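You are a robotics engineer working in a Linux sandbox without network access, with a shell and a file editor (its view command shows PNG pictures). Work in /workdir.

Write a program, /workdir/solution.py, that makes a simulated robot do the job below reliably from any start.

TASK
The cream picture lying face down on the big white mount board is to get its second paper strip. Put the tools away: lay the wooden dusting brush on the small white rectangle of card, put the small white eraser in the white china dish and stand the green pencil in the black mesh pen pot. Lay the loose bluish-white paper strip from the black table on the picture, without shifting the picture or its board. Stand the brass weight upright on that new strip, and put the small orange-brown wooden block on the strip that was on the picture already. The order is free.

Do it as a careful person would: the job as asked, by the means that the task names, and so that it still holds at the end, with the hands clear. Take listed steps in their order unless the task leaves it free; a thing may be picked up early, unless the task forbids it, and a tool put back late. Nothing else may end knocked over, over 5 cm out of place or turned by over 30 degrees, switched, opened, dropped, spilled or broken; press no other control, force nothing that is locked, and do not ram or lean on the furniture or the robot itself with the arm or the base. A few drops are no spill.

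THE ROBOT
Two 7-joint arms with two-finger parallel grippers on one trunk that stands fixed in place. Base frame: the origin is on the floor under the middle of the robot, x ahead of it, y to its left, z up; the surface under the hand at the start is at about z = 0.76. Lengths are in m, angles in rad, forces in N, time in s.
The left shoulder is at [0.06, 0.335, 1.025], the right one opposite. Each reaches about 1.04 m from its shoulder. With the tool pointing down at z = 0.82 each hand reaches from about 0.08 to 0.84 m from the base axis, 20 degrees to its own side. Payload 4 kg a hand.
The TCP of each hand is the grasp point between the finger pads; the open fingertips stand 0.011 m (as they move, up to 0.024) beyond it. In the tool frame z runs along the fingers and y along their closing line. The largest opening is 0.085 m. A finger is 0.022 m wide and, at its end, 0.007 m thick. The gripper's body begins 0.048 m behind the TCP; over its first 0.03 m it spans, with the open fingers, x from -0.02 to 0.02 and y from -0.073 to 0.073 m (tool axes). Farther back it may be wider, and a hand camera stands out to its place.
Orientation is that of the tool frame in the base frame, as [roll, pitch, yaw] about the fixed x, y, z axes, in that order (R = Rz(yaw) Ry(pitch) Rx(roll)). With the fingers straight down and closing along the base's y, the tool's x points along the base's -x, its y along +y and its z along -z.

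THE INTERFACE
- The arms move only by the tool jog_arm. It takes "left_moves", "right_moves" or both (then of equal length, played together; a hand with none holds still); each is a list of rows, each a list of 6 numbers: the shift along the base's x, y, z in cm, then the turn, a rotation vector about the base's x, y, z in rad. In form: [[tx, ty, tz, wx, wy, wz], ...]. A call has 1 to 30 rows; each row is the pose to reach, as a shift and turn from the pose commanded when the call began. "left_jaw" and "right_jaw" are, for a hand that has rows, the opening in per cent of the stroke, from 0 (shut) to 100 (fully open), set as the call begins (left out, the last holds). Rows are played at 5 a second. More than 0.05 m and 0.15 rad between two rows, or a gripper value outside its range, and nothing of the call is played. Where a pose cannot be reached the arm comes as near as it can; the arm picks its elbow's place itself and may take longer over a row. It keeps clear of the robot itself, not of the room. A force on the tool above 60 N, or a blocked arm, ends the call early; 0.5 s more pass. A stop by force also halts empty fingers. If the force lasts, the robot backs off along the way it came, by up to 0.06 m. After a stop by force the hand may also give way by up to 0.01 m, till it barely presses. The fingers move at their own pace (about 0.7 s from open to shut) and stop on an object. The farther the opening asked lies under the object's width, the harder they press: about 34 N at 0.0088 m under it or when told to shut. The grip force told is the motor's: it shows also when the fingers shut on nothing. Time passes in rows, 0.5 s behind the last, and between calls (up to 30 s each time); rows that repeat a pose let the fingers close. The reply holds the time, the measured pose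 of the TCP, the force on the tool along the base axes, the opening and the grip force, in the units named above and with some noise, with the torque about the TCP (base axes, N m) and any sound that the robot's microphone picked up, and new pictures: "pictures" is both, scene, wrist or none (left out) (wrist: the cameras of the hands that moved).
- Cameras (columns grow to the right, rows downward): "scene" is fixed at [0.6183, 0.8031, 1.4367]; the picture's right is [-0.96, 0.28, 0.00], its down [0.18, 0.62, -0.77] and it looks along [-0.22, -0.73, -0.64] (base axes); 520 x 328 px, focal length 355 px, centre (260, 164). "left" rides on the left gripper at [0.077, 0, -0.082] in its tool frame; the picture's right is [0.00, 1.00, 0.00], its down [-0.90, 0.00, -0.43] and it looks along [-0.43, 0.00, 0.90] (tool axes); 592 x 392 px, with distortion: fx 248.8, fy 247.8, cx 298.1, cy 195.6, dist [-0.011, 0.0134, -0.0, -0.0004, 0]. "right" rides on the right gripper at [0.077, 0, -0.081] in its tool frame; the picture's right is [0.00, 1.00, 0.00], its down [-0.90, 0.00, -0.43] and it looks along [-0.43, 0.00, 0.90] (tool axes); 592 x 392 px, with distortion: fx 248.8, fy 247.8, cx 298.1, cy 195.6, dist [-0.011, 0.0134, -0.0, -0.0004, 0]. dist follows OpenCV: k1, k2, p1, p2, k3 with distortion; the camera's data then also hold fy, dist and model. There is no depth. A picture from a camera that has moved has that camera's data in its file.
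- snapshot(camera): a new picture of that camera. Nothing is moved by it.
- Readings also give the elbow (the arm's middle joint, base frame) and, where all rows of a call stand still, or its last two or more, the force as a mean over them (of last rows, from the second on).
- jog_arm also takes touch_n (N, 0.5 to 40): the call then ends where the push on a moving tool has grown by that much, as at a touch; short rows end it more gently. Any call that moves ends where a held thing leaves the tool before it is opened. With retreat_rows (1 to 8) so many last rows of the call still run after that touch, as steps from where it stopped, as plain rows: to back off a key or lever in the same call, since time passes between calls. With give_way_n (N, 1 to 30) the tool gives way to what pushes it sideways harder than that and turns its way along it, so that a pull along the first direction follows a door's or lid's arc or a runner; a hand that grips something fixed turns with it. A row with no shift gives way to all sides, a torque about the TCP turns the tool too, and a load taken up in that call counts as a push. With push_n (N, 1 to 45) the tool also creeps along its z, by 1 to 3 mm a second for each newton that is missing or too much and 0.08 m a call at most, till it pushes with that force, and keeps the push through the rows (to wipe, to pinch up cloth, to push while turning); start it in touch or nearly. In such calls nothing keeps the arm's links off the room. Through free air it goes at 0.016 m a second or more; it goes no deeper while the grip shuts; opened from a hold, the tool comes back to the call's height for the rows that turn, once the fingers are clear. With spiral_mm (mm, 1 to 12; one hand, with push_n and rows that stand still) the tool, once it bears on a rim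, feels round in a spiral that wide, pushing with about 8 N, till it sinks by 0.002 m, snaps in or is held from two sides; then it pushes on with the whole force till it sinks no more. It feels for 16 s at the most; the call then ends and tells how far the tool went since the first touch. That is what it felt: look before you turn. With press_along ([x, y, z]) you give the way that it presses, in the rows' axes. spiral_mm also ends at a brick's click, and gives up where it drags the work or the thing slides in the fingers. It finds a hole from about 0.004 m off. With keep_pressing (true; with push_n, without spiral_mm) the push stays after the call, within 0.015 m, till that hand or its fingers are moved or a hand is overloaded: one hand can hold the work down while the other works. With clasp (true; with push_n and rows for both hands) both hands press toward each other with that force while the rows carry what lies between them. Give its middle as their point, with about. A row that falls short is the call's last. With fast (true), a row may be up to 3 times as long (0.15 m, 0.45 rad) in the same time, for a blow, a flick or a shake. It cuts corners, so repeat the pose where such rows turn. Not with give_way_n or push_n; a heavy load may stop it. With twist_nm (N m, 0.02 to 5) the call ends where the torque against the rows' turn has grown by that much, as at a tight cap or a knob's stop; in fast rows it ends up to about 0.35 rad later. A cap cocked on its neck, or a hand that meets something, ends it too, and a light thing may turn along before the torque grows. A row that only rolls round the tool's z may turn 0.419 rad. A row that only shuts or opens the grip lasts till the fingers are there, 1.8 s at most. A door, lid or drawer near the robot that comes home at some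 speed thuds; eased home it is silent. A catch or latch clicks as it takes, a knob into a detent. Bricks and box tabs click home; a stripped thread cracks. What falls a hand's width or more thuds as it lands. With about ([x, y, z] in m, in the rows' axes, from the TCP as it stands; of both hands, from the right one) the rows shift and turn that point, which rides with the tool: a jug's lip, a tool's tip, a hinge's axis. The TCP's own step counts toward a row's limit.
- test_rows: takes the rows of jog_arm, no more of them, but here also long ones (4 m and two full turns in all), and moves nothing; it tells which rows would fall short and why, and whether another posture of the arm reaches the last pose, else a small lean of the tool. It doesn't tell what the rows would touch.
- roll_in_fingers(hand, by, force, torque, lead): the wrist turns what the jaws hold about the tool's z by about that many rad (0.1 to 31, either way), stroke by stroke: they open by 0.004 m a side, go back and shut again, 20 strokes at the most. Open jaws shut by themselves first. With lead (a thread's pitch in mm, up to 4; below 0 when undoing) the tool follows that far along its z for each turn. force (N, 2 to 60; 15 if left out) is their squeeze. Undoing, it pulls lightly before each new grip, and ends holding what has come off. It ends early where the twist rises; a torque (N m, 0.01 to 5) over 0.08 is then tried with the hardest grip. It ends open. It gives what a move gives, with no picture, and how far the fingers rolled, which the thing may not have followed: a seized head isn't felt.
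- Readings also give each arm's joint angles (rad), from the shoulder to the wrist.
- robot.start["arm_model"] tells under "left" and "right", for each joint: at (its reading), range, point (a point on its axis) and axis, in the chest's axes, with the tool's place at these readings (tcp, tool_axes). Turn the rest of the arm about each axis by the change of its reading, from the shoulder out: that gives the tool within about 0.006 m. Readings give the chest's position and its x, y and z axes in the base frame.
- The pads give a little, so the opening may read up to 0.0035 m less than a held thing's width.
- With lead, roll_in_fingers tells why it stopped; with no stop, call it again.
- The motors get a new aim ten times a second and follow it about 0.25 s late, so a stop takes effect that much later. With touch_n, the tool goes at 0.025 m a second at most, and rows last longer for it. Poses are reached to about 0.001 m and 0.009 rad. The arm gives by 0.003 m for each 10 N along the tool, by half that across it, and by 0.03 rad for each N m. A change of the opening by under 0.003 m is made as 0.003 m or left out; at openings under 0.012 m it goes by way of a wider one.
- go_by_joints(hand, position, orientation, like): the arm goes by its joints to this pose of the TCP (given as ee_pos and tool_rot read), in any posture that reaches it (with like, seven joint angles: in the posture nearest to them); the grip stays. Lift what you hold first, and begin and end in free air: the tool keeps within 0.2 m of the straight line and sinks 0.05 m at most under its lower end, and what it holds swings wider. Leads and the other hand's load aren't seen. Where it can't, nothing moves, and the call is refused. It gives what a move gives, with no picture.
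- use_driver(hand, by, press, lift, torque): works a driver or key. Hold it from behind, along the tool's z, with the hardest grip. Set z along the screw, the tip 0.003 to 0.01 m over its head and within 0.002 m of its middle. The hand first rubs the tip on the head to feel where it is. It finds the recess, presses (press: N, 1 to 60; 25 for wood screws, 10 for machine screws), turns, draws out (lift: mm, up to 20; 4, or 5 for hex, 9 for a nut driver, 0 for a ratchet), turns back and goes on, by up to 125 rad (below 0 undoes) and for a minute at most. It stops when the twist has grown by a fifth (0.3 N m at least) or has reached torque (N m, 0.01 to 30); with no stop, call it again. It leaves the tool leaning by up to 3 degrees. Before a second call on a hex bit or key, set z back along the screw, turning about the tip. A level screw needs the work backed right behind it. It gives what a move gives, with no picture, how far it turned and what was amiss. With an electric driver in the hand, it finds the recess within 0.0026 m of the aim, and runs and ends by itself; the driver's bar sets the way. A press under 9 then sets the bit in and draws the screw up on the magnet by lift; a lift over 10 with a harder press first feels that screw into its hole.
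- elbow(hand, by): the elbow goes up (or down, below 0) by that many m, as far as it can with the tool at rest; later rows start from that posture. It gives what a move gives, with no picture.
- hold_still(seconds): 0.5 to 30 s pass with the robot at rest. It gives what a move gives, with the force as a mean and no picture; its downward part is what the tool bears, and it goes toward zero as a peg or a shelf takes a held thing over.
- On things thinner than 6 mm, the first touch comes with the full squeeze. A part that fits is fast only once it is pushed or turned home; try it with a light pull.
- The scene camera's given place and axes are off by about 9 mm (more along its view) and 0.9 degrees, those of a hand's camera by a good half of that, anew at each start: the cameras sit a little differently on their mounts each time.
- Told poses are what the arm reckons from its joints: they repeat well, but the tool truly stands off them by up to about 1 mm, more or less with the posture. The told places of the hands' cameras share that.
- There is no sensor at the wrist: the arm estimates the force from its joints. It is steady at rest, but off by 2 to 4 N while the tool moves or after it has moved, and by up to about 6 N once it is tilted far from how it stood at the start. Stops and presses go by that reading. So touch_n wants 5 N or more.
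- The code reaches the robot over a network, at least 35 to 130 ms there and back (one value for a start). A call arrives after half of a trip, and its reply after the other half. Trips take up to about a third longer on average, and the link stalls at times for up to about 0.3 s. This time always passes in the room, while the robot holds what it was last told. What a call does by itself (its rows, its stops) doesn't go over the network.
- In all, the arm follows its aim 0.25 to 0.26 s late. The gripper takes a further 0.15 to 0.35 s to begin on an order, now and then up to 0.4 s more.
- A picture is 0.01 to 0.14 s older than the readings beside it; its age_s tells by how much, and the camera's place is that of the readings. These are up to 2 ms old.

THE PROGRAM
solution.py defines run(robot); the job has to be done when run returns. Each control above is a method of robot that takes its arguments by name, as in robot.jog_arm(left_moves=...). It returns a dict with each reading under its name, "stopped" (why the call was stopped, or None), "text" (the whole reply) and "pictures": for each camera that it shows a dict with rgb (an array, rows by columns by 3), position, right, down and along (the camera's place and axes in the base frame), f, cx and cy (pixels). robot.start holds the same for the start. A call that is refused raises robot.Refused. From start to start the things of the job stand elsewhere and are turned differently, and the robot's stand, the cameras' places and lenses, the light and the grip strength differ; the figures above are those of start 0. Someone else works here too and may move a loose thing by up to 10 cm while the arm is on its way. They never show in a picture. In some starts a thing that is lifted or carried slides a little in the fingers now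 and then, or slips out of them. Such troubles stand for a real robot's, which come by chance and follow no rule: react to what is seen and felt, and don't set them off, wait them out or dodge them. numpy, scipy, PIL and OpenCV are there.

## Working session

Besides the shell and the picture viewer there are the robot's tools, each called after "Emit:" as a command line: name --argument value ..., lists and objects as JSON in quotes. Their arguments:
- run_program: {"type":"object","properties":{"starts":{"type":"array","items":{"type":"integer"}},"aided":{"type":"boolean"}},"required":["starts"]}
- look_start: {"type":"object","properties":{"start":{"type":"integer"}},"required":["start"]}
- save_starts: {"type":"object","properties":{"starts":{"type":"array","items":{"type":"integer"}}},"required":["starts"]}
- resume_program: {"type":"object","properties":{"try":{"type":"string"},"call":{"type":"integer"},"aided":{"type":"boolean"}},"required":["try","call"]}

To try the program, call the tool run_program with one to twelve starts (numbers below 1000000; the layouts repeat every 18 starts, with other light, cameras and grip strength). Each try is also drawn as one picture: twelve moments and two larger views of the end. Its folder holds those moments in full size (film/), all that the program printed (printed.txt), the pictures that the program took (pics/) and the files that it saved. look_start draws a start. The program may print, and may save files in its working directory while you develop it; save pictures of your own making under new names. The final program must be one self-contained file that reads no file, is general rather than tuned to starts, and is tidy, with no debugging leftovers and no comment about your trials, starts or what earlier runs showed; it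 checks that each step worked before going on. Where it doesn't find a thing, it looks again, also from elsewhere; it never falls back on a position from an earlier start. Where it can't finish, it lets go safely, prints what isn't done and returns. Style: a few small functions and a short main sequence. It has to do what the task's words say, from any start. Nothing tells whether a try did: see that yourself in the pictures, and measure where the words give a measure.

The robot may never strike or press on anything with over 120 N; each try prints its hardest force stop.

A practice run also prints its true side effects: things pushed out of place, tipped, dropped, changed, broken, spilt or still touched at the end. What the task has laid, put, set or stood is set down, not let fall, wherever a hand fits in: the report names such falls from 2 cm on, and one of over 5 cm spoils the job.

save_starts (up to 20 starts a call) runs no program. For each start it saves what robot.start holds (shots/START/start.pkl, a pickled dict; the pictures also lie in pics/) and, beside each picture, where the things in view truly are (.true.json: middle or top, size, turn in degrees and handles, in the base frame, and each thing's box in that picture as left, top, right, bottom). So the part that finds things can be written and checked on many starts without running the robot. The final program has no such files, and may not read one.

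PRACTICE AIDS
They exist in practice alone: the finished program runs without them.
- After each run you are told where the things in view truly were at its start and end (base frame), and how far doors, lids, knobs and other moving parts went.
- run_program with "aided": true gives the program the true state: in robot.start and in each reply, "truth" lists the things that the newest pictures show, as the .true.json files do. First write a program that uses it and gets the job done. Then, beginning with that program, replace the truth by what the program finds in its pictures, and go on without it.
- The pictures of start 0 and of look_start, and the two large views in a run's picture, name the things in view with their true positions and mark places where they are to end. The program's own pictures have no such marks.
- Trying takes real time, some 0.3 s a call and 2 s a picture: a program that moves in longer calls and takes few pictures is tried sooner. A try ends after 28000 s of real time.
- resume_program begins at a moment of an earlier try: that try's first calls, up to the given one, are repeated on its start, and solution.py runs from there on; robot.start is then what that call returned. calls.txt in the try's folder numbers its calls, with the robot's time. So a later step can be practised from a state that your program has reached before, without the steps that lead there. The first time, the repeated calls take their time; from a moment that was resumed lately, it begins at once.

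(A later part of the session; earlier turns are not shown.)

```bash
cd /workdir && ls && cat src/a_motion.py && cat src/d_jobs.py
```

```text
base_exp.py
exp_strip.py
exp_strip2.py
exp_strip3.py
exp_strip4.py
exp_strip5.py
exp_strip6.py
lib_dev.py
mk.sh
mkby.py
mke.py
mont.py
old
pics
prof.py
runs
shots
solution.py
src
start0
stats.py
t1.py
tb.py
tbo.py
tc.py
td.py
td2.py
td3.py
te.py
te2.py
ter.py
ter2.py
ter3.py
ter4.py
ter5.py
tik.py
tm.py
tp.py
tpn.py
tpn2.py
tq.py
tq2.py
ts.py
tstrip.py
tsum.py
tv.py
tx.py
tx2.py
v
vv.py
"""Tidy the framing table, lay the second paper strip on the picture and weigh both strips down."""
from contextlib import suppress
from dataclasses import dataclass
from functools import cache
from itertools import chain, product
from typing import Callable, NamedTuple

import cv2
import numpy as np
from scipy import ndimage
from scipy.optimize import least_squares, minimize
from scipy.spatial.transform import Rotation

TABLE_Z = 0.76
STROKE = 0.085
STILL = [0] * 6
UP = np.array([0.0, 0.0, 1.0])
FINGERS_DOWN = np.diag([1.0, -1.0, -1.0])


class Setback(Exception):
    """A step did not work out; it may be tried again after a new look."""


# ---------------------------------------------------------------- geometry

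def turn(vector):
    return Rotation.from_rotvec(vector).as_matrix()


def wrap(angle, period=2 * np.pi):
    return (angle + period / 2) % period - period / 2


def heading(yaw):
    return np.array([np.cos(yaw), np.sin(yaw), 0.0])


def bearing(vector):
    return np.arctan2(vector[1], vector[0])


def on_table(point):
    return np.array([*point[:2], TABLE_Z])


def attitude(yaw, pitch=0.0):
    """Tool axes with the camera's side towards yaw and the fingers leaning that way by pitch."""
    return turn(UP * yaw) @ turn([0, -pitch, 0]) @ FINGERS_DOWN


class Pose(NamedTuple):
    pos: np.ndarray
    rot: np.ndarray

    def __matmul__(self, inner):
        return Pose(self.place(inner.pos), self.rot @ inner.rot)

    def place(self, points):
        return self.pos + points @ self.rot.T

    def raised(self, height):
        return Pose(self.pos + UP * height, self.rot)


def finger_reach(opening):
    """How far the fingertips stand beyond the TCP; they swing on 57 mm links."""
    return np.sqrt(0.057 ** 2 - ((opening - 0.0125) / 2) ** 2) - 0.0326


def hand_boxes(opening):
    """The hand as boxes (low corner, high corner) in tool axes; the first six are the fingers."""
    tip, half = finger_reach(opening), opening / 2
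    boxes = []
    for width, thick, back, front in ((0.011, 0.008, 0.02, 0), (0.012, 0.014, 0.038, 0.02), (0.02, 0.032, 0.06, 0.038)):
        boxes += [[(-width, half, tip - back), (width, half + thick, tip - front)],
                  [(-width, -half - thick, tip - back), (width, -half, tip - front)]]
    return np.array(boxes + [[(-0.02, -0.075, -0.095), (0.02, 0.075, -0.044)],
                             [(-0.047, -0.047, -0.35), (0.047, 0.047, -0.07)],
                             [(0.04, -0.028, -0.13), (0.11, 0.028, -0.062)],
                             [(-0.085, -0.048, -0.2), (-0.04, 0.048, -0.11)]])


def lattice(box):
    """Points that fill a box, at most 2 cm apart."""
    return np.array(list(product(*(np.linspace(a, b, int((b - a) / 0.02) + 2) for a, b in zip(*box)))))


@cache
def hand_points(opening):
    return np.concatenate([lattice(box) for box in hand_boxes(opening)])


# ---------------------------------------------------------------- moving

class Arm:
    """One arm: its readings, its reach and its moves to absolute poses."""

    def __init__(self, robot, name):
        self.robot, self.name = robot, name
        model = robot.start["arm_model"][name]
        joints = np.array(model["point"])
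        self.shoulder = joints[1] + robot.start["chest position"]
        self.upper, self.fore = np.linalg.norm(joints[[3, 5]] - joints[[1, 3]], axis=1)
        self.hand = np.linalg.norm(model["tcp"] - joints[5])
        self.sense = np.sign(model["axis"][0][2])
        self.side = np.sign(self.shoulder[1])
        self.mount = np.zeros(6)
        self.load = []
        self.read(robot.start)

    def read(self, reply):
        self.pos = np.array(reply[self.name + "_ee_pos"])
        self.rot = Rotation.from_euler("xyz", reply[self.name + "_tool_rot"]).as_matrix()
        self.pose = Pose(self.pos, self.rot)
        self.opening = reply[self.name + "_gripper_width"]
        self.joints = reply[self.name + "_joint angles"]
        self.stopped = reply["stopped"]

    def split(self, pos, rot):
        """An attitude as its lean from the vertical and its twist from the arm's own direction."""
        axis = np.cross(-UP, rot[:, 2])
        lean = axis / max(np.linalg.norm(axis), 1e-9) * np.arccos(np.clip(-rot[2, 2], -1, 1))
        yaw = bearing((turn(-lean) @ rot)[:, 0])
        return lean, wrap(yaw - bearing(pos - self.hand * rot[:, 2] - self.shoulder))

    def join(self, state):
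        """The pose within reach for a place, a lean and a twist."""
        pos, lean, twist = state[:3], turn(state[3:6]), state[6]
        rot = lean @ attitude(twist + bearing(pos + self.hand * lean[:, 2] - self.shoulder))
        return Pose(self.within_reach(pos, rot), rot)

    def within_reach(self, pos, rot):
        """The place nearest to pos at which the arm is neither stretched, folded up nor bent backwards."""
        span = pos - self.hand * rot[:, 2] - self.shoulder
        out, height = np.hypot(*span[:2]), span[2]
        folded, stretched = np.sqrt(np.maximum(np.square([0.26, self.upper + self.fore - 0.008]) - height ** 2, 0))
        upright = 0.12 * self.upper + np.sqrt(max(self.fore ** 2 - (0.993 * self.upper - height) ** 2, 0))
        return pos + heading(bearing(span)) * (np.clip(out, max(folded, upright), stretched) - out)

    def posture(self, pos, rot):
        """Joint angles for a pose, with the elbow straight above the line from shoulder to wrist."""
        span = pos - self.hand * rot[:, 2] - self.shoulder
        cosine = (span @ span - self.upper ** 2 - self.fore ** 2) / (2 * self.upper * self.fore)
        elbow = np.arccos(np.clip(cosine, -1, 1))
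        lift = np.arctan2(np.hypot(*span[:2]), span[2]) - np.angle(self.upper + self.fore * np.exp(1j * elbow))
        wrist = (turn(UP * bearing(span)) @ turn([0, lift + elbow, 0])).T @ rot @ turn(UP * np.pi)
        swivel = wrap(bearing(wrist[:, 2]), np.pi)
        wrist = turn(-UP * swivel) @ wrist
        bend, roll = np.arctan2(wrist[0, 2], wrist[2, 2]), np.arctan2(wrist[1, 0], wrist[1, 1])
        return np.array([-bearing(span), lift, 0, elbow, swivel, bend, roll]) * np.resize([-self.sense, 1], 7)

    def reaches(self, pos, rot):
        return (np.allclose(self.within_reach(pos, rot), pos) and abs(self.split(pos, rot)[1]) < 2.7
                and (np.abs(self.posture(pos, rot)[5:]) < [1.95, 2.8]).all())

    def path(self, waypoints, step):
        """Poses from here through the waypoints; the wrist never twists across its end stop."""
        lean, twist = self.split(self.pos, self.rot)
        wrist_roll = self.sense * (self.joints[6] + self.joints[4] * np.cos(self.joints[5]))
        state = np.r_[self.pos, lean, wrist_roll + wrap(twist - wrist_roll)]
        poses = []
        for pos, rot in waypoints:
            goal = np.hstack([pos, *self.split(pos, rot)])
            fine = [self.join(between) for between in np.linspace(state, goal, 41)]
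            cost = [max(np.linalg.norm(p - q) / step, Rotation.from_matrix(r @ s.T).magnitude() / 0.135)
                    for (p, r), (q, s) in zip(fine, fine[1:])]
            spent = np.r_[0, np.cumsum(np.add(cost, 1e-6))]
            marks = np.interp(np.linspace(0, spent[-1], int(spent[-1]) + 2)[1:], spent, np.linspace(0, 1, 41))
            poses += [self.join(state + (goal - state) * mark) for mark in marks]
            state = goal
        return poses

    def row(self, pos, rot):
        return np.r_[(pos - self.pos) * 100, Rotation.from_matrix(rot @ self.rot.T).as_rotvec()].tolist()

    def jog(self, rows, opening=None, **options):
        if opening is not None:
            options[self.name + "_jaw"] = float(np.clip(opening / STROKE * 100, 0, 100))
        try:
            self.read(self.robot.jog_arm(**{self.name + "_moves": rows}, **options))
        except self.robot.Refused as refusal:
            raise Setback(f"a move was refused: {refusal}") from refusal

    def move(self, *waypoints, step=0.04, opening=None, **options):
        """Follow the waypoints; False if the move was stopped on the way."""
        poses = self.path(waypoints, step)
        while poses:
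            rows = [self.row(*pose) for pose in poses[:30]]
            count = next((i for i, row in enumerate(rows) if np.linalg.norm(row[3:]) > 2.6), len(rows))
            self.jog(rows[:count], opening, **options)
            if self.stopped:
                return False
            poses, opening = poses[count:], None
        return True

    def grip(self, opening):
        self.jog([STILL], opening)

    def swing(self, pos, rot):
        """Go by the joints into the usual posture for a pose, or else along a straight line."""
        angles, joints = Rotation.from_matrix(rot).as_euler("xyz").tolist(), self.posture(pos, rot).tolist()
        try:
            self.read(self.robot.go_by_joints(hand=self.name, position=pos.tolist(), orientation=angles, like=joints))
        except self.robot.Refused:
            self.move(Pose(pos, rot))
        if self.stopped:
            raise Setback(f"the {self.name} arm was stopped on its way")

    def holds(self, width):
        return abs(self.opening - width) < 0.005


# ---------------------------------------------------------------- taking and setting down

@dataclass
class Hold:
    """A place to take a thing: how far along it, how wide it is there, and the fingertips' height."""
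    along: float
    width: float
    tips: float
    cost: float = 0.0

    @property
    def opening(self):
        return self.width + 0.02

    def grips(self, kind, tilt):
        """Costs and tool poses in the thing's frame: for taking it with a sideways tilt, and once it is held."""
        tilted = Pose(UP * abs(tilt) * 0.008, turn([tilt, 0, 0]))
        for yaw, pitch in product(np.arange(0, 6.28, np.pi if kind.period else np.pi / 8), np.arange(-6, 7) * 0.13):
            rot = attitude(yaw, pitch)
            tips = [self.along, 0, self.tips + 0.011 * abs(np.sin(pitch)) + 0.004 * np.cos(pitch)]
            grip = Pose(tips - rot[:, 2] * (finger_reach(self.width) - 0.004), rot)
            yield self.cost + abs(pitch) + pitch ** 2, tilted @ grip, grip


@dataclass
class Job:
    """A thing, its home, how it shows there, and how far from the home's middle its ends may lie."""
    words: str
    do: Callable
    thing: Kind
    home: Kind
    placed: Kind
    slack: tuple
    holds: tuple = ()
    rests: Callable = None


class Plan(NamedTuple):
    cost: float
    arm: Arm = None
    pick: Pose = None
    grip: Pose = None
    hold: Hold = None
    rest: Pose = None


def strain(bench, arm, pose, opening, *ignored):
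    """How awkward a pose is; infinite where it is out of reach or the hand would touch something."""
    if not (arm.reaches(*pose) and arm.reaches(*pose.raised(0.03))):
        return np.inf
    gap = bench.clearance(pose.place(hand_points(opening)), *ignored).min()
    wrist = pose.pos - arm.hand * pose.rot[:, 2]
    crossing = ramp(-arm.side * wrist[1], -0.3, 0.7)
    return 0.004 / gap + 0.06 * abs(arm.split(*pose)[1]) + crossing if gap > 0.002 else np.inf


def choose(bench, job, whim):
    """The easiest pairing of arm, grip and resting place; whim varies the choice where it keeps failing."""
    thing, home = bench.frame(job.thing), bench.frame(job.home)
    ignored = [job.thing, DISH] if job.home is DISH else [job.thing]
    best = Plan(np.inf)
    for tilt in (0, 0.08, -0.08, 0.16, -0.16) if job.thing.period else (0,):
        plans = [Plan(cost + whim * np.random.rand() + strain(bench, arm, thing @ pick, hold.opening, job.thing),
                      arm, pick, grip, hold)
                 for arm, hold in product(bench.arms, job.holds) for cost, pick, grip in hold.grips(job.thing, tilt)]
        for plan in sorted(plans, key=lambda plan: plan.cost):
            for cost, rest in job.rests(plan.hold):
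                if plan.cost + cost < best.cost:
                    cost += plan.cost + strain(bench, plan.arm, home @ rest @ plan.grip, plan.hold.opening, *ignored)
                    best = plan._replace(cost=cost, rest=rest) if cost < best.cost else best
        if best.arm:
            return best
    raise Setback(f"no hand can take the {job.thing.name} to the {job.home.name}")


def approach(bench, kind, plan, opening):
    """Bring the fingers just above a thing, looking from ever closer; gives the pose to take it at."""
    def sighted():
        view = bench.view(plan.arm)
        true_to_fingers(view)
        moved = 0 if kind is NEW_STRIP else bench.locate(view, kind)
        if moved is None or moved > 0.015:
            raise Setback(f"the {kind.name} is not where it was")
        return bench.frame(kind) @ plan.pick

    bench.travel(plan.arm, bench.frame(kind) @ plan.pick)
    plan.arm.move(*map(sighted().raised, (0.11, 0.06)), step=0.025, opening=max(opening, 0.05))
    pose = sighted()
    plan.arm.move(pose.raised(0.05), opening=opening)
    return pose


def take(bench, kind, plan):
    arm = plan.arm
    pose = approach(bench, kind, plan, plan.hold.opening)
    arm.move(pose, step=0.005, touch_n=8)
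    if np.linalg.norm(arm.pos - pose.pos) > 0.003:
        raise Setback(f"the fingers did not get down to the {kind.name}")
    arm.grip(0)
    if not arm.holds(plan.hold.width):
        arm.grip(plan.hold.opening)
        raise Setback(f"the fingers did not close on the {kind.name}")
    body = lattice(np.multiply([(-0.5, -0.5, 0), (0.5, 0.5, 1)], kind.size))
    arm.load = [(body - plan.grip.pos) @ plan.grip.rot]
    return pose


def carry(bench, kind, plan, goal):
    """Take the load to above the goal, no higher than what stands in the way demands; False if that fails."""
    arm = plan.arm
    points = np.concatenate([hand_points(plan.hold.width), *arm.load])

    def headroom(pose):
        for lift in np.arange(0, 0.25, 0.004):
            lifted = Pose(arm.within_reach(*pose.raised(lift)), pose.rot).place(points)
            if lifted[:, 2].min() > TABLE_Z + 0.022 and bench.clearance(lifted, kind).min() > 0.01:
                break
        return lift

    way = [arm.pose] + arm.path([goal], 0.02)
    lifts = ndimage.maximum_filter1d([headroom(pose) for pose in way], 5)
    return arm.move(*map(Pose.raised, way, lifts), step=0.022) and arm.holds(plan.hold.width)


def lower(plan, goal):
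    """Bring the load down until it all but rests, without pressing on what it comes to lie on; False if that fails."""
    arm = plan.arm
    if np.linalg.norm((arm.pos - goal.pos)[:2]) > 0.002:
        arm.move(goal.raised(arm.pos[2] - goal.pos[2]), step=0.015)
    if arm.move(goal.raised(0.012), step=0.005, touch_n=7):
        arm.move(goal.raised(0.003), step=0.001, touch_n=5)
    return arm.holds(plan.hold.width) and np.linalg.norm(arm.pos - goal.pos) < 0.02


def stayed(bench, arm, kind):
    """Look whether the place that the hand is over has stayed put; the pot shows only to the other hand."""
    if kind is POT:
        arm = bench.other(arm)
        bench.swing(arm, bench.vantage(arm, bench.at[POT].pos, 0.45, (1.0, 1.1, 1.2)))
    return (bench.locate(bench.view(arm), kind) or 0) < 0.012


def deliver(bench, job, plan):
    """Bring the load down at its home, following the home if that is moved."""
    def goal():
        return bench.frame(job.home) @ plan.rest @ plan.grip

    for _ in range(4):
        if not carry(bench, job.thing, plan, goal()):
            break
        if stayed(bench, plan.arm, job.home):
            if not lower(plan, goal()):
                break
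            if job.home is not POT or stayed(bench, plan.arm, POT):
                return
    raise Setback(f"the {job.thing.name} did not get to the {job.home.name}")


def transfer(bench, job, whim):
    """Take a thing to its home; where that goes wrong, set it back before letting go."""
    plan = choose(bench, job, whim)
    arm, origin = plan.arm, take(bench, job.thing, plan)
    try:
        deliver(bench, job, plan)
        body = bench.frame(job.home) @ plan.rest
        bench.at[job.placed] = Sighting(on_table(body.pos), bearing(body.rot[:, 0]))
    except Setback:
        if arm.holds(plan.hold.width) and carry(bench, job.thing, plan, origin):
            lower(plan, origin)
        bench.at[job.thing].pos = on_table(arm.pose.place(arm.load[0].mean(0)))
        raise
    finally:
        arm.load = []
        arm.grip(plan.hold.width + 0.014)
        arm.move(arm.pose.raised(0.03), step=0.012)


# ---------------------------------------------------------------- the paper strip

def end_is_free(bench, strip, target):
    """Whether the fingers can get at the end of the strip that points to the target without touching the board."""
    end = strip.at(np.copysign(STRIP.size[0] / 2, strip.offset(target.pos)[0]))
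    return BOARD.outside(bench.at[BOARD], end) > 0.02


def gather(arm, pose, outward, span):
    """Push the strip's end up into an arch of that span and lift it; False if it slips.

    The outer fingertip stays on the table while the inner one tips up, so that the arch stays round."""
    if arm.move(pose.raised(0.008), step=0.005, touch_n=8):
        arm.move(pose.raised(-0.008), step=0.002, touch_n=5)
    if abs(arm.pos[2] - pose.pos[2]) > 0.005:
        raise Setback("the fingers did not get down to the strip")
    arm.jog([STILL] * 2, push_n=8)
    arm.jog([STILL] * 6, 0.063, push_n=8)
    for tilt, opening in ((0.032, 0.057), (0.052, span)):
        arm.jog([[0, 0, 0, *np.cross(UP, outward) * tilt * share] for share in (0.5, 1, 1)], push_n=7)
        arm.jog([STILL] * 5, opening, push_n=7)
    return arm.move(Pose(arm.pos + UP * 0.014, pose.rot), step=0.004)


def draw(bench, kind, goal, whim):
    """Draw the strip by its leading end, taken on the bare table, to the goal; gives where it was let go."""
    strip = bench.at[kind]
    if not end_is_free(bench, strip, goal):
        raise Setback("the strip cannot be taken without shifting the picture")
    way, yaw = np.sign(strip.offset(goal.pos)[0]), strip.yaw + wrap(goal.yaw - strip.yaw, np.pi)
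    lead, span = way * (STRIP.size[0] / 2 - 0.04 - 0.006 * whim), 0.0525 - 0.008 * whim ** 0.5
    end = Pose(goal.pos, turn(UP * yaw))
    grips = [Pose(np.array([lead, 0, finger_reach(STROKE)]), turn([0, 0.01 * way, 0]) @ attitude(side * np.pi / 2))
             for side in (1, -1)]
    plan = min((Plan(whim * np.random.rand() + strain(bench, arm, bench.frame(kind) @ grip, STROKE)
                     + strain(bench, arm, end @ grip, STROKE), arm, grip)
                for arm, grip in product(bench.arms, grips)), key=lambda plan: plan.cost)
    if plan.cost == np.inf:
        raise Setback("no hand can draw the strip to its place")
    arm, start = plan.arm, approach(bench, kind, plan, STROKE)
    end = (end @ plan.pick).raised(finger_reach(span) - finger_reach(STROKE))
    try:
        if gather(arm, start, way * heading(strip.yaw), span) and arm.move(end.raised(0.022), step=0.012):
            arm.move(end.raised(0.009), step=0.004)
    finally:
        arm.grip(STROKE)
        arm.move(arm.pose.raised(0.04), step=0.01)
    return Sighting(on_table(arm.pos) - lead * heading(yaw), yaw)


def lay_strip(bench, job, whim):
    """Draw the strip to beside the first one; if it has been left half way, draw it back onto the table instead."""
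    board, first = bench.at[BOARD], bench.at[OLD_STRIP]
    along, across, _ = first.offset(board.pos)
    goal = Sighting(first.at(along, np.copysign(0.072, across)), first.yaw)
    kind = NEW_STRIP if NEW_STRIP in bench.at else STRIP
    strip = bench.at[kind]
    if not end_is_free(bench, strip, goal):
        ahead, apart = strip.offset(board.pos)[0], (STRIP.size[0] + BOARD.size[0]) / 2 + 0.055
        goal = Sighting(strip.at(ahead - np.copysign(apart, ahead)), strip.yaw)
    bench.at[STRIP], bench.at[NEW_STRIP] = strip, draw(bench, kind, goal, whim)


# ---------------------------------------------------------------- the jobs

def lengthwise(shifts, rolls=(0,)):
    """Costs and poses for lying along a flat thing near its middle; a rolled thing comes down on one edge."""
    return [(3 * (abs(shift) + abs(skew) + abs(roll)),
             Pose(np.array([shift, 0, 0.029 * abs(roll)]), turn(UP * (flip + skew)) @ turn([roll, 0, 0])))
            for shift, roll, skew, flip in product(shifts, rolls, (0, 0.12, -0.12), (0, np.pi))]


def any_way_round(hold):
    return [(0.0, Pose(np.zeros(3), turn(UP * yaw))) for yaw in np.arange(0, 6.28, np.pi / 12)]


def on_end(hold):
    """Poses for the pencil on the pot's floor, leaning away from the hand."""
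    rot = turn([0, -np.copysign(np.pi / 2 - 0.35, hold.along), 0])
    foot = np.array([-np.copysign(PENCIL.size[0] / 2, hold.along), 0, PENCIL.size[2] / 2])
    standing = Pose([-np.copysign(0.015, hold.along), 0, 0.003] - rot @ foot, rot)
    return [(cost, pose @ standing) for cost, pose in any_way_round(hold)]


JOBS = [
    Job("lay the brush on the card", transfer, BRUSH, CARD, BRUSH, (0.085, 0.025),
        (Hold(-0.035, 0.02, 0.002), Hold(0.04, 0.054, 0.002, 0.5)),
        lambda hold: lengthwise([0], np.arange(-4, 5) * 0.1)),
    Job("put the eraser in the dish", transfer, ERASER, DISH, DISHED_ERASER, (0.06, 0.06),
        (Hold(0, 0.017, 0.0035),), any_way_round),
    Job("put the block on the first strip", transfer, BLOCK, OLD_STRIP, BLOCK, (0.13, 0.014),
        (Hold(0, 0.02, 0.004), Hold(-0.02, 0.02, 0.004, 0.3), Hold(0.02, 0.02, 0.004, 0.3)),
        lambda hold: lengthwise([0, 0.05, -0.05])),
    Job("lay the second strip on the picture", lay_strip, STRIP, BOARD, NEW_STRIP, (0.215, 0.07)),
    Job("stand the weight on the second strip", transfer, WEIGHT, NEW_STRIP, WEIGHT, (0.11, 0.012),
        (Hold(0, 0.05, 0.004), Hold(0, 0.024, 0.024, 1.0)), any_way_round),
    Job("stand the pencil in the pot", transfer, PENCIL, POT, POTTED_PENCIL, (0.06, 0.06),
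        (Hold(-0.055, 0.0075, -0.0018), Hold(0.05, 0.0075, -0.0018)), on_end),
]


def is_home(bench, job):
    """Whether both ends of the thing were last seen within its home."""
    if job.placed not in bench.at:
        return False
    half = (job.placed.size[0] - job.placed.size[1]) / 2
    ends = np.array([bench.at[job.placed].at(along) for along in (-half, half)])
    return (np.abs(bench.at[job.home].offset(ends)[:, :2]) < job.slack).all()


def shows_done(bench, job):
    bench.locate(bench.find(job.thing, job.placed), job.home)
    return is_home(bench, job)


def see_through(bench, job):
    """Work at a job until a fresh look shows it done."""
    if is_home(bench, job) and shows_done(bench, job):
        return
    for whim in np.linspace(0, 1, 8) ** 2:
        try:
            job.do(bench, job, whim)
        except Setback as trouble:
            print(f"Setback: {trouble}.")
            bench.find(job.home)
        if shows_done(bench, job):
            return
        print(f"Still to do: {job.words}.")
    raise Setback("it went wrong too often")


def work_round(bench):
    """Go through the jobs, leaving out those whose home is not ready; gives those that are not done."""
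    undone = []
    for job in JOBS:
        try:
            if any(job.home is earlier.placed for earlier in undone):
                raise Setback(f"the {job.home.name} is not in its place")
            see_through(bench, job)
        except Setback as trouble:
            print(f"Could not {job.words}: {trouble}.")
            undone.append(job)
    return undone


def run(robot):
    bench, undone = Bench(robot), JOBS
    try:
        bench.survey()
        work_round(bench)
        undone = work_round(bench)
        for arm in bench.arms:
            bench.park(arm)
    except Setback as trouble:
        print(f"Stopping: {trouble}.")
    print("Not done: " + "; ".join(job.words for job in undone) + "." if undone else "All done.")
```

```bash
cd /workdir && cat src/b_vision.py src/c_bench.py
```

```text
# ---------------------------------------------------------------- seeing

def table_grid(xs, ys):
    return np.stack(np.meshgrid(xs, ys, [TABLE_Z], indexing="ij"), -1)[:, :, 0]


def ramp(x, low, high):
    return np.clip((x - low) / (high - low), 0, 1)


def blur(image, sigma):
    return cv2.GaussianBlur(image, (0, 0), max(sigma, 0.3))


class View:
    """One picture from a hand camera, with the maps of colour and texture that things are found by."""

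    def __init__(self, picture, arm):
        self.picture, self.arm = picture, arm
        self.told_axes = np.array([picture["right"], picture["down"], picture["along"]])
        rgb = picture["rgb"].astype(np.float32)
        self.clear = np.ones(rgb.shape[:2], np.uint8)
        for points in [lattice(box) for box in hand_boxes(arm.opening)[:7]] + arm.load:
            outline = self.project(arm.pos + points @ arm.rot.T, np.zeros(6))
            cv2.fillConvexPoly(self.clear, cv2.convexHull(outline.clip(-3e3, 3e3).astype(np.int32)), 0)
        self.clear = cv2.erode(self.clear, np.ones((21, 21), np.uint8)).astype(np.float32)
        soft = blur(rgb, 1.5)
        neutral = (np.ptp(soft, axis=2) < 0.25 * soft.max(2)) & (soft.max(2) < 250) & (self.clear > 0)
        cast = np.median(soft[neutral] / (soft[neutral].mean(1, keepdims=True) + 0.1), axis=0)
        self.rgb = blur(rgb / cast, 0.6)
        self.hue, self.sat, self.value = cv2.split(cv2.cvtColor(self.rgb, cv2.COLOR_RGB2HSV))
        self.grey = self.rgb[..., 1]
        self.pixel = (self.eye[2] - TABLE_Z) / picture["f"]
        self.maps = {}

    @property
    def eye(self):
        return self.pose(self.arm.mount)[0]

    def pose(self, mount):
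        """The camera's place and axes, corrected by the mount's shift and turn (in camera axes)."""
        return self.picture["position"] + mount[:3] @ self.told_axes, turn(mount[3:]) @ self.told_axes

    def project(self, points, mount=None):
        eye, axes = self.pose(self.arm.mount if mount is None else mount)
        local = (points - eye) @ axes.T
        flat = local[..., :2] / np.maximum(local[..., 2:], 0.005)
        radius = np.minimum((flat ** 2).sum(-1, keepdims=True), 3)
        lens = self.picture
        k1, k2 = lens.get("dist", (0, 0))[:2]
        focal = [lens["f"], lens.get("fy", lens["f"])]
        return flat * (1 + k1 * radius + k2 * radius ** 2) * focal + [lens["cx"], lens["cy"]]

    def sample(self, image, points, mount=None):
        """Values of an image at points of the room; 0 outside the picture."""
        pixels = self.project(points, mount)
        return ndimage.map_coordinates(image, [pixels[..., 1], pixels[..., 0]], order=1)

    def surroundings(self, size):
        window = min(int(size / self.pixel) | 1, 151)
        return cv2.medianBlur(self.grey.clip(0, 255).astype(np.uint8), max(window, 3)).astype(np.float32)

    def tint(self, low, high, soft, dull, vivid):
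        hue = ramp(self.hue, low - soft, low) * ramp(self.hue, high + soft, high)
        return hue * ramp(self.sat, dull, vivid) * ramp(self.value, 55, 85)

    def map(self, name):
        if name not in self.maps:
            self.maps[name] = MAPS[name](self).astype(np.float32)
        return self.maps[name]


def relief_map(view, operation, size, grain):
    """How much paler (top hat) or darker (black hat) colourless features under that size are than their ground."""
    window = cv2.getStructuringElement(cv2.MORPH_ELLIPSE, (int(np.clip(size / view.pixel, 3, 81)) | 1,) * 2)
    relief = cv2.morphologyEx(np.log(blur(view.grey, grain / view.pixel) + 20), operation, window)
    return relief * (view.grey > 65) * ramp(view.sat, 0.42, 0.32)


def wire_map(view):
    """Fine lines within dark ground."""
    ground = view.surroundings(0.012)
    lines = blur(np.abs(blur(view.grey, 0.0006 / view.pixel) - ground) / (ground + 10), 0.001 / view.pixel)
    dark = cv2.erode(ramp(view.value, 150, 110), np.ones((5, 5), np.uint8)) * ramp(view.sat, 0.45, 0.3)
    return ramp(lines, 0.02, 0.08) * dark


def detail_map(view):
    """Sharp edges and print, as against smooth shading."""
    fine, coarse = (blur(np.log(view.grey + 20), grain / view.pixel) for grain in (0.0006, 0.002))
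    return ramp(blur(np.abs(fine - coarse), 0.003 / view.pixel), 0.018, 0.038)


def bluish_map(view):
    """Paper that is bluer than the other paper in the picture; glare has no colour to go by."""
    _, green, blue = cv2.split(blur(view.rgb, 1.0))
    paper = view.map("white") > 0.9
    blueness = (blue - green) / (green + 10)
    plain = np.percentile(blueness[paper], 35) if paper.any() else 0
    glare = ramp(blur(view.picture["rgb"][..., 1].astype(np.float32), 1.0), 251, 254)
    return ramp(blueness - plain, 0.005, 0.04) * view.map("white") * (1 - glare)


MAPS = {
    "bright": lambda v: ramp(v.grey, 90, 145),
    "white": lambda v: v.map("bright") * ramp(v.sat, 0.3, 0.2),
    "beige": lambda v: v.tint(26, 44, 8, 0.08, 0.2),
    "wood": lambda v: v.tint(28, 42, 6, 0.2, 0.36),
    "orange": lambda v: v.tint(20, 31, 3.5, 0.32, 0.48),
    "brass": lambda v: v.tint(38, 56, 5, 0.32, 0.48),
    "green": lambda v: ramp((v.grey - v.rgb[..., 0]) / (v.grey + 20), 0.04, 0.17) * ramp(v.hue, 195, 175),
    "sleeve": lambda v: ramp(relief_map(v, cv2.MORPH_TOPHAT, 0.03, 0.0007), 0.06, 0.18),
    "print": lambda v: ramp(blur(relief_map(v, cv2.MORPH_BLACKHAT, 0.012, 0.0004), 0.0015 / v.pixel), 0.03, 0.12),
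    "wire": wire_map,
    "detail": detail_map,
    "bluish": bluish_map,
}


def edge(polygon, low, high, count=10):
    """Points round an anticlockwise outline, as rows of x, y, outward normal, foot and top height."""
    rows = []
    for a, b in zip(np.array(polygon), np.roll(polygon, -1, axis=0)):
        normal = np.array([b[1] - a[1], a[0] - b[0]]) / np.linalg.norm(b - a)
        rows += [[*(a + (b - a) * (i + 0.5) / count), *normal, low, high] for i in range(count)]
    return np.array(rows)


def oblong(length, width, low, high, shift=0.0, count=10):
    return edge(np.array([(-1, -1), (1, -1), (1, 1), (-1, 1)]) * [length / 2, width / 2] + [shift, 0], low, high, count)


def ring(radius, low, high, sense=1):
    angles = sense * np.linspace(0, 2 * np.pi, 60, endpoint=False)
    return edge(radius * np.c_[np.cos(angles), np.sin(angles)], low, high, 1)


def mirrored(side, low, high):
    return edge([(x, -y) for x, y in side] + side[::-1], low, high, 4)


def leaning(width, foot, top):
    """The two sides of a rod that rises between two points, each given as its way along and its height."""
    return np.array([[x, side * width / 2, 0, side, z, z] for side in (1, -1) for x, z in np.linspace(foot, top, 8)])


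@dataclass(eq=False)
class Kind:
    """What a thing looks like: its size, its outlines under the names of the maps they stand out on, the width
    of their edges, the least score of a true match, the turn after which it looks the same (0 if it is round),
    and what it lies on or in, with how far outside of that its middle may be."""
    name: str
    size: tuple
    parts: dict
    grain: float
    least: float
    period: float = np.pi
    host: tuple = ()

    @property
    def radius(self):
        return np.hypot(*self.size[:2]) / 2 if self.period else self.size[0] / 2

    def outside(self, place, points):
        """How far points lie outside the thing's footprint."""
        flat = np.abs(place.offset(points)[..., :2])
        if not self.period:
            return np.linalg.norm(flat, axis=-1) - self.radius
        return (flat - np.divide(self.size[:2], 2)).max(-1)


@dataclass
class Sighting:
    pos: np.ndarray
    yaw: float
    score: float = 1.0
    seen: float = 1.0

    def at(self, along, across=0.0, up=0.0):
        return self.pos + turn(UP * self.yaw) @ [along, across, up]

    def offset(self, points):
        return (points - self.pos) @ turn(UP * self.yaw)


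BRUSH_WOOD = [(-0.088, 0.005), (-0.077, 0.011), (-0.055, 0.0107), (-0.027, 0.0085), (0.001, 0.0115),
              (0.018, 0.026), (0.0275, 0.027)]
BRUSH_HAIR = [(0.052, 0.0275), (0.0875, 0.0295)]
BOARD = Kind("board", (0.365, 0.234, 0.002), {"bright": oblong(0.365, 0.234, 0.001, 0.001, count=25)}, 0.008, 0.52)
CARD = Kind("card", (0.17, 0.08, 0.001), {"bright": oblong(0.17, 0.08, 0.001, 0.001)}, 0.004, 0.66)
STRIP = Kind("loose strip", (0.297, 0.046, 0.001), {"white": oblong(0.297, 0.046, 0.001, 0.001)}, 0.004, 0.66)
OLD_STRIP = Kind("first strip", STRIP.size, {"bluish": STRIP.parts["white"]}, 0.005, 0.42, host=(BOARD, -0.02))
NEW_STRIP = Kind("second strip", STRIP.size, OLD_STRIP.parts, 0.005, 0.42, host=(BOARD, 0.12))
DISH = Kind("dish", (0.124, 0.124, 0.041), {"bright": ring(0.061, 0.039, 0.039)}, 0.004, 0.5, 0)
POT = Kind("pen pot", (0.08, 0.08, 0.098),
           {"wire": np.r_[ring(0.0425, 0.097, 0.097), ring(0.0345, 0.003, 0.003, -1)]}, 0.0035, 0.25, 0)
WEIGHT = Kind("weight", (0.05, 0.05, 0.044), {"brass": ring(0.0245, 0.017, 0.017)}, 0.003, 0.45, 0)
BLOCK = Kind("block", (0.075, 0.02, 0.014), {"orange": oblong(0.075, 0.02, 0.002, 0.014)}, 0.003, 0.5)
PENCIL = Kind("pencil", (0.17, 0.008, 0.008), {"green": oblong(0.149, 0.0075, 0.004, 0.004, -0.0105),
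              "beige": oblong(0.014, 0.006, 0.004, 0.004, 0.071, 2)}, 0.0025, 0.4, 2 * np.pi)
ERASER = Kind("eraser", (0.043, 0.017, 0.013), {"print": oblong(0.048, 0.024, 0.004, 0.008),
              "sleeve": oblong(0.038, 0.018, 0.013, 0.013)}, 0.0025, 0.3)
DISHED_ERASER = Kind("eraser in the dish", ERASER.size, {"detail": oblong(0.05, 0.028, 0.012, 0.012)},
                     0.005, 0.3, host=(DISH, -0.03))
POTTED_PENCIL = Kind("pencil in the pot", (0.12, 0.12, 0.155),
                     {"green": leaning(0.0105, (-0.025, 0.015), (0.049, 0.125))}, 0.0025, 0.5, 2 * np.pi, (POT, 0))
BRUSH = Kind("brush", (0.175, 0.058, 0.01),
             {"wood": np.r_[mirrored(BRUSH_WOOD, 0.003, 0.009), mirrored(BRUSH_HAIR, 0.003, 0.008)]},
             0.003, 0.5, 2 * np.pi)


def outline_at(outline, pos, yaw, eye=None):
    """Points and outward normals of an outline in the room, as it shows from the eye."""
    spin = turn(UP * yaw)[:, :2].T
    points, normals = outline[:, :2] @ spin + pos, outline[:, 2:4] @ spin
    low, high = outline[:, 4:].T
    near_side = 0.5 if eye is None else ramp(((eye - points) * normals).sum(1), -0.005, 0.005)
    points[:, 2] += high + (low - high) * near_side
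    return points, normals


def search(view, kind, centre, radius, allowed):
    """The best rough match of a thing's outlines on a grid over the table."""
    cell = kind.grain
    half = int(kind.radius / cell) + 4
    count = int(radius / cell) + half
    steps = np.arange(-count, count + 1) * cell
    grid = table_grid(centre[0] + steps, centre[1] + steps)
    layers = []
    for name, outline in kind.parts.items():
        image = blur(view.map(name), 0.6 * cell / view.pixel) * view.clear
        heights = outline[:, 4:].mean(1)
        layers += [(view.sample(image, grid + UP * z) / len(outline), outline[heights == z]) for z in set(heights)]
    places = grid[half:-half, half:-half]
    barred = 9.0 * ~allowed(places)
    best = Sighting(places[0, 0], 0.0, -1.0)
    for yaw in np.linspace(0, kind.period, int(kind.period * half / 2) + 1, endpoint=False):
        score = -barred
        for layer, outline in layers:
            points, normals = outline_at(outline, 0, yaw)
            kernel = np.zeros((2 * half + 1,) * 2, np.float32)
            for sign in (1, -1):
                np.add.at(kernel, tuple(np.rint(points / cell - sign * normals).astype(int).T[:2] + half), sign)
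            score = score + cv2.matchTemplate(layer, kernel, cv2.TM_CCORR) / len(kind.parts)
        top = np.unravel_index(score.argmax(), score.shape)
        if score[top] > best.score:
            best = Sighting(places[top], yaw, score[top])
    return best


def refine(view, kind, rough):
    """Shift and turn a match to where the contrast across its outlines is greatest."""
    images = [blur(view.map(name), 0.6 * kind.grain / view.pixel) for name in kind.parts]

    def placed(x):
        x = x * kind.grain
        return Sighting(rough.at(x[0], x[1]), rough.yaw + x[2] / kind.radius * (kind.period > 0))

    def contrast(image, outline, sighting):
        points, normals = outline_at(outline, sighting.pos, sighting.yaw, view.eye)
        pairs = np.array([points - normals * kind.grain, points + normals * kind.grain])
        (inner, outer), seen = view.sample(image, pairs), view.sample(view.clear, pairs).min(0)
        return np.mean((inner - outer) * seen), seen.mean()

    def rating(x):
        return np.mean([contrast(*part, placed(x)) for part in zip(images, kind.parts.values())], axis=0)

    fit = minimize(lambda x: 2e-4 * (x @ x) - rating(x)[0], np.zeros(3), method="Nelder-Mead",
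                   options={"initial_simplex": np.r_[np.zeros((1, 3)), np.eye(3)], "xatol": 0.03, "fatol": 1e-3})
    best = placed(fit.x)
    best.score, best.seen = rating(fit.x)
    return best


def calibrate(views, board):
    """Correct the hand cameras' mounts so that all views agree on the board; gives its true place."""
    arms = list(dict.fromkeys(view.arm for view in views))
    fields = []
    for view in views:
        paper = ndimage.binary_fill_holes(view.grey > 120)
        fields.append(ndimage.distance_transform_edt(~paper) - ndimage.distance_transform_edt(paper))
    fields = [blur(field - 0.5 * np.sign(field), 1.0) for field in fields]

    def misfit(x, used):
        points = outline_at(BOARD.parts["bright"], board.pos + [x[0], x[1], 0], board.yaw + x[2])[0]
        mounts = dict(zip(arms, x[4:].reshape(-1, 6)))
        gaps = [view.sample(field, points[use], mounts[view.arm]) - x[3]
                for view, field, use in zip(views, fields, used)]
        return np.concatenate(gaps + [x[4:] / np.tile([0.01] * 3 + [0.02] * 3, len(arms))])

    x = np.r_[np.zeros(4), np.concatenate([arm.mount for arm in arms])]
    for tolerance in (4.0, 0.5):
        points = outline_at(BOARD.parts["bright"], board.pos + [x[0], x[1], 0], board.yaw + x[2])[0]
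        inset = [cv2.erode(view.clear, np.ones((15, 15), np.uint8), borderValue=0) for view in views]
        used = [view.sample(clear, points) > 0.99 for view, clear in zip(views, inset)]
        x = least_squares(misfit, x, args=(used,), loss="cauchy", f_scale=tolerance, x_scale="jac").x
        for arm, mount in zip(arms, x[4:].reshape(-1, 6)):
            arm.mount = mount
    return Sighting(board.pos + [x[0], x[1], 0], board.yaw + x[2])


def true_to_fingers(view, near=0.12, far=0.38):
    """Where paper shows between the fingertips, centre the camera's mount on that gap without moving far things."""
    arm = view.arm
    across = np.linspace(-1, 1, 201) * (arm.opening / 2 + 0.008)
    line = np.outer(across, [0, 1, 0]) + [0.004, 0, finger_reach(arm.opening) - 0.006]
    grey = view.sample(view.grey, arm.pose.place(line))
    stretches, _ = ndimage.label(grey > 0.6 * grey[100])
    gap = across[stretches == stretches[100]]
    if grey[100] > 120 and abs(np.ptp(gap) - 0.945 * arm.opening) < 0.0025:
        arm.mount = arm.mount + gap.mean() / (near - far) * np.array([far, 0, 0, 0, 1, 0])


# ---------------------------------------------------------------- keeping track of the table

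CAMERA = np.array([0.077, 0.0, -0.082])
CELL = 0.005
GRID = table_grid(np.arange(0.1, 1.1, CELL), np.arange(-0.7, 0.8, CELL))
CLUTTER_HEIGHT = 0.032
FLOORS = {BOARD: 0.0015, CARD: 0.001, DISH: 0.004}
TWINS = {OLD_STRIP: NEW_STRIP, NEW_STRIP: OLD_STRIP}


class Places(dict):
    def __missing__(self, kind):
        raise Setback(f"the {kind.name} has not been found")


class Bench:
    """Where things are, and the looks that keep this up to date."""

    def __init__(self, robot):
        self.robot = robot
        self.arms = [Arm(robot, "left"), Arm(robot, "right")]
        self.at = Places()
        self.clutter = np.ones(GRID.shape[:2])

    def other(self, arm):
        return self.arms[arm is self.arms[0]]

    def frame(self, kind):
        """A thing's pose, with the origin on what it lies on."""
        place = self.at[kind]
        floor = max((height for under, height in FLOORS.items()
                     if under in self.at and under.outside(self.at[under], place.pos) < 0), default=0)
        return Pose(place.at(0, 0, floor), turn(UP * place.yaw))

    def clearance(self, points, *ignored):
        """How far each point is from everything that stands on the table."""
        cells = np.moveaxis((points - GRID[0, 0])[..., :2] / CELL, -1, 0)
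        height = points[..., 2] - TABLE_Z
        aside = ndimage.map_coordinates(self.clutter, cells, order=1, mode="nearest")
        gaps = [np.maximum(aside, height - CLUTTER_HEIGHT)]
        gaps += [np.maximum(kind.outside(place, points), height - kind.size[2])
                 for kind, place in self.at.items() if kind.size[2] > 0.005 and kind not in ignored]
        return np.min(gaps, axis=0)

    def safe(self, pose):
        """The pose, raised if need be until the hand can swing over everything."""
        tallest = max(kind.size[2] for kind in [POT, *self.at])
        lowest = pose.place(hand_points(0.02))[:, 2].min()
        return pose.raised(max(TABLE_Z + tallest + 0.06 - lowest, 0))

    def swing(self, arm, pose):
        """Take an empty hand up, and over to a place above the pose."""
        above = self.safe(arm.pose)
        if above.pos[2] > arm.pos[2] + 0.005:
            arm.move(above)
        pos, rot = self.safe(pose)
        arm.swing(arm.within_reach(pos, rot), rot)
        if arm.opening < STROKE - 0.005:
            arm.grip(STROKE)

    def park(self, arm):
        rest = Pose(arm.shoulder + [0.34, arm.side * 0.25, 0], attitude(arm.side * 0.6))
        if np.linalg.norm(arm.pos - rest.pos) > 0.05:
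            self.swing(arm, rest)

    def travel(self, arm, pose):
        self.park(self.other(arm))
        self.swing(arm, pose)

    def view(self, arm):
        return View(self.robot.snapshot(camera=arm.name)["pictures"][arm.name], arm)

    def vantage(self, arm, point, distance, pitches=(0.2, 0.0, 0.4, -0.2, 0.6, -0.4, 0.8, -0.6, 1.0), aside=0.0):
        """A pose that has the point in good view of the hand's camera."""
        for pitch in pitches:
            rot = attitude(bearing(point - arm.shoulder) + aside, pitch)
            pose = self.safe(Pose(point - rot @ (CAMERA + distance * np.array([-0.25, 0, 0.97])), rot))
            if arm.reaches(*pose):
                break
        return pose

    def look_at(self, point, distance=0.3, aside=0.0, far_hand=False):
        arm = sorted(self.arms, key=lambda arm: np.linalg.norm(point - arm.shoulder))[far_hand]
        self.travel(arm, self.vantage(arm, point, distance, aside=aside))
        return self.view(arm)

    def sweep(self):
        """Views straight down that cover the table within reach."""
        for arm, out in product(self.arms[::-1], (0.53, 0.72)):
            rot = attitude(0, 0.3 if out < 0.6 else 0.44)
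            self.travel(arm, Pose([out, 0.04 + arm.side * 0.26, TABLE_Z + 0.4] - rot @ CAMERA, rot))
            yield self.view(arm)

    def allowed(self, kind, places):
        """Where a thing may be, to tell it from others that look much like it."""
        fit = np.full(places.shape[:-1], True)
        if kind.host:
            host, margin = kind.host
            fit &= host.outside(self.at[host], places) < margin
        if kind in (ERASER, STRIP):
            fit &= self.clearance(places, ERASER) > 0.004
        if kind in TWINS:
            fit &= np.abs(self.at[BOARD].offset(places)[..., 1]) < 0.08
        if TWINS.get(kind) in self.at:
            fit &= kind.outside(self.at[TWINS[kind]], places) > 0.01
        return fit

    def match(self, view, kind, centre, radius):
        found = search(view, kind, centre, radius, lambda places: self.allowed(kind, places))
        if found.score > 0.4 * kind.least:
            found = refine(view, kind, found)
            found.score *= self.allowed(kind, found.pos[None])[0]
        return found

    def locate(self, view, kind, known=None, radius=0.13):
        """Find a thing at or near its last known place; gives how far it has moved, or None."""
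        known = known or self.at[kind]
        near = refine(view, kind, known)
        if near.seen < 0.2:
            return None
        found = self.match(view, kind, known.pos, radius)
        enough = max(found.score - 0.05, 0.8 * kind.least * max(near.seen, 0.5))
        if near.score > enough and self.allowed(kind, near.pos[None])[0]:
            found = near
        elif found.score < kind.least:
            return None
        turned = wrap(found.yaw - known.yaw, kind.period) if kind.period else 0.0
        self.at[kind] = Sighting(found.pos, known.yaw + turned, found.score)
        return np.linalg.norm(found.pos - known.pos) + abs(turned) * kind.radius

    def spot(self, views, kind):
        """Find a thing anywhere in the views."""
        best = max((self.match(view, kind, view.eye, 0.4) for view in views), key=lambda found: found.score)
        if best.score > kind.least:
            self.at[kind] = best
        return best.score > kind.least

    def find(self, kind, placed=None):
        """Look for a thing, also as it shows once placed: where it was, from other sides and all over the table.

        The more exacting of its looks is tried first, as the other may fit a part of it."""
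        looks = list(dict.fromkeys([placed or kind, kind]))
        lasts = [self.at[look] for look in looks if look in self.at]
        sides = ((0.3, 0), (0.36, 0, True), (0.36, 0.9), (0.36, -0.9))
        spots = (np.array([x, y, TABLE_Z]) for y, x in product((0.4, 0.15, -0.1, -0.35), (0.4, 0.6, 0.8)))
        near = ((self.look_at(last.pos, *side), last) for last, side in product(lasts, sides))
        far = ((view, None) for view in chain(self.sweep(), map(self.look_at, spots)))
        for view, last in chain(near, far):
            for look in sorted(looks, key=lambda look: -look.least):
                if self.locate(view, look, last, 0.2) is not None if last else self.spot([view], look):
                    for former in set(looks) - {look}:
                        self.at.pop(former, None)
                    return view
        raise Setback(f"the {kind.name} is nowhere to be seen")

    def map_clutter(self, views):
        """Distances from whatever else shows pale on the black table."""
        points = GRID + UP * 0.025
        seen = np.array([view.sample(view.clear, points) > 0.99 for view in views])
        pale = np.array([view.sample(view.value, points) > 105 for view in views])
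        solid = (pale | ~seen).all(0) & seen.any(0)
        for kind, place in self.at.items():
            solid &= kind.outside(place, GRID) > 0.02
        patches, _ = ndimage.label(solid)
        solid &= np.bincount(patches.ravel())[patches] * CELL ** 2 > 0.001
        solid = ndimage.binary_fill_holes(ndimage.binary_closing(solid, iterations=3))
        self.clutter = (ndimage.distance_transform_edt(~solid) - 0.5) * CELL

    def survey(self):
        pictures = self.robot.start["pictures"]
        views = [View(pictures[arm.name], arm) for arm in self.arms] + list(self.sweep())
        if not self.spot(views, BOARD):
            self.find(BOARD)
        for arm, distance, aside in zip(self.arms[::-1], (0.36, 0.3), (0.0, -1.3)):
            self.travel(arm, self.vantage(arm, self.at[BOARD].pos, distance, aside=aside))
            views.append(self.view(arm))
        self.at[BOARD] = calibrate(views, self.at[BOARD])
        for kind in (CARD, STRIP, OLD_STRIP, DISH, POT, WEIGHT, BLOCK, PENCIL, BRUSH, ERASER):
            if kind is ERASER:
                self.map_clutter(views)
            if not self.spot(views, kind):
                with suppress(Setback):
                    self.find(kind)
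```

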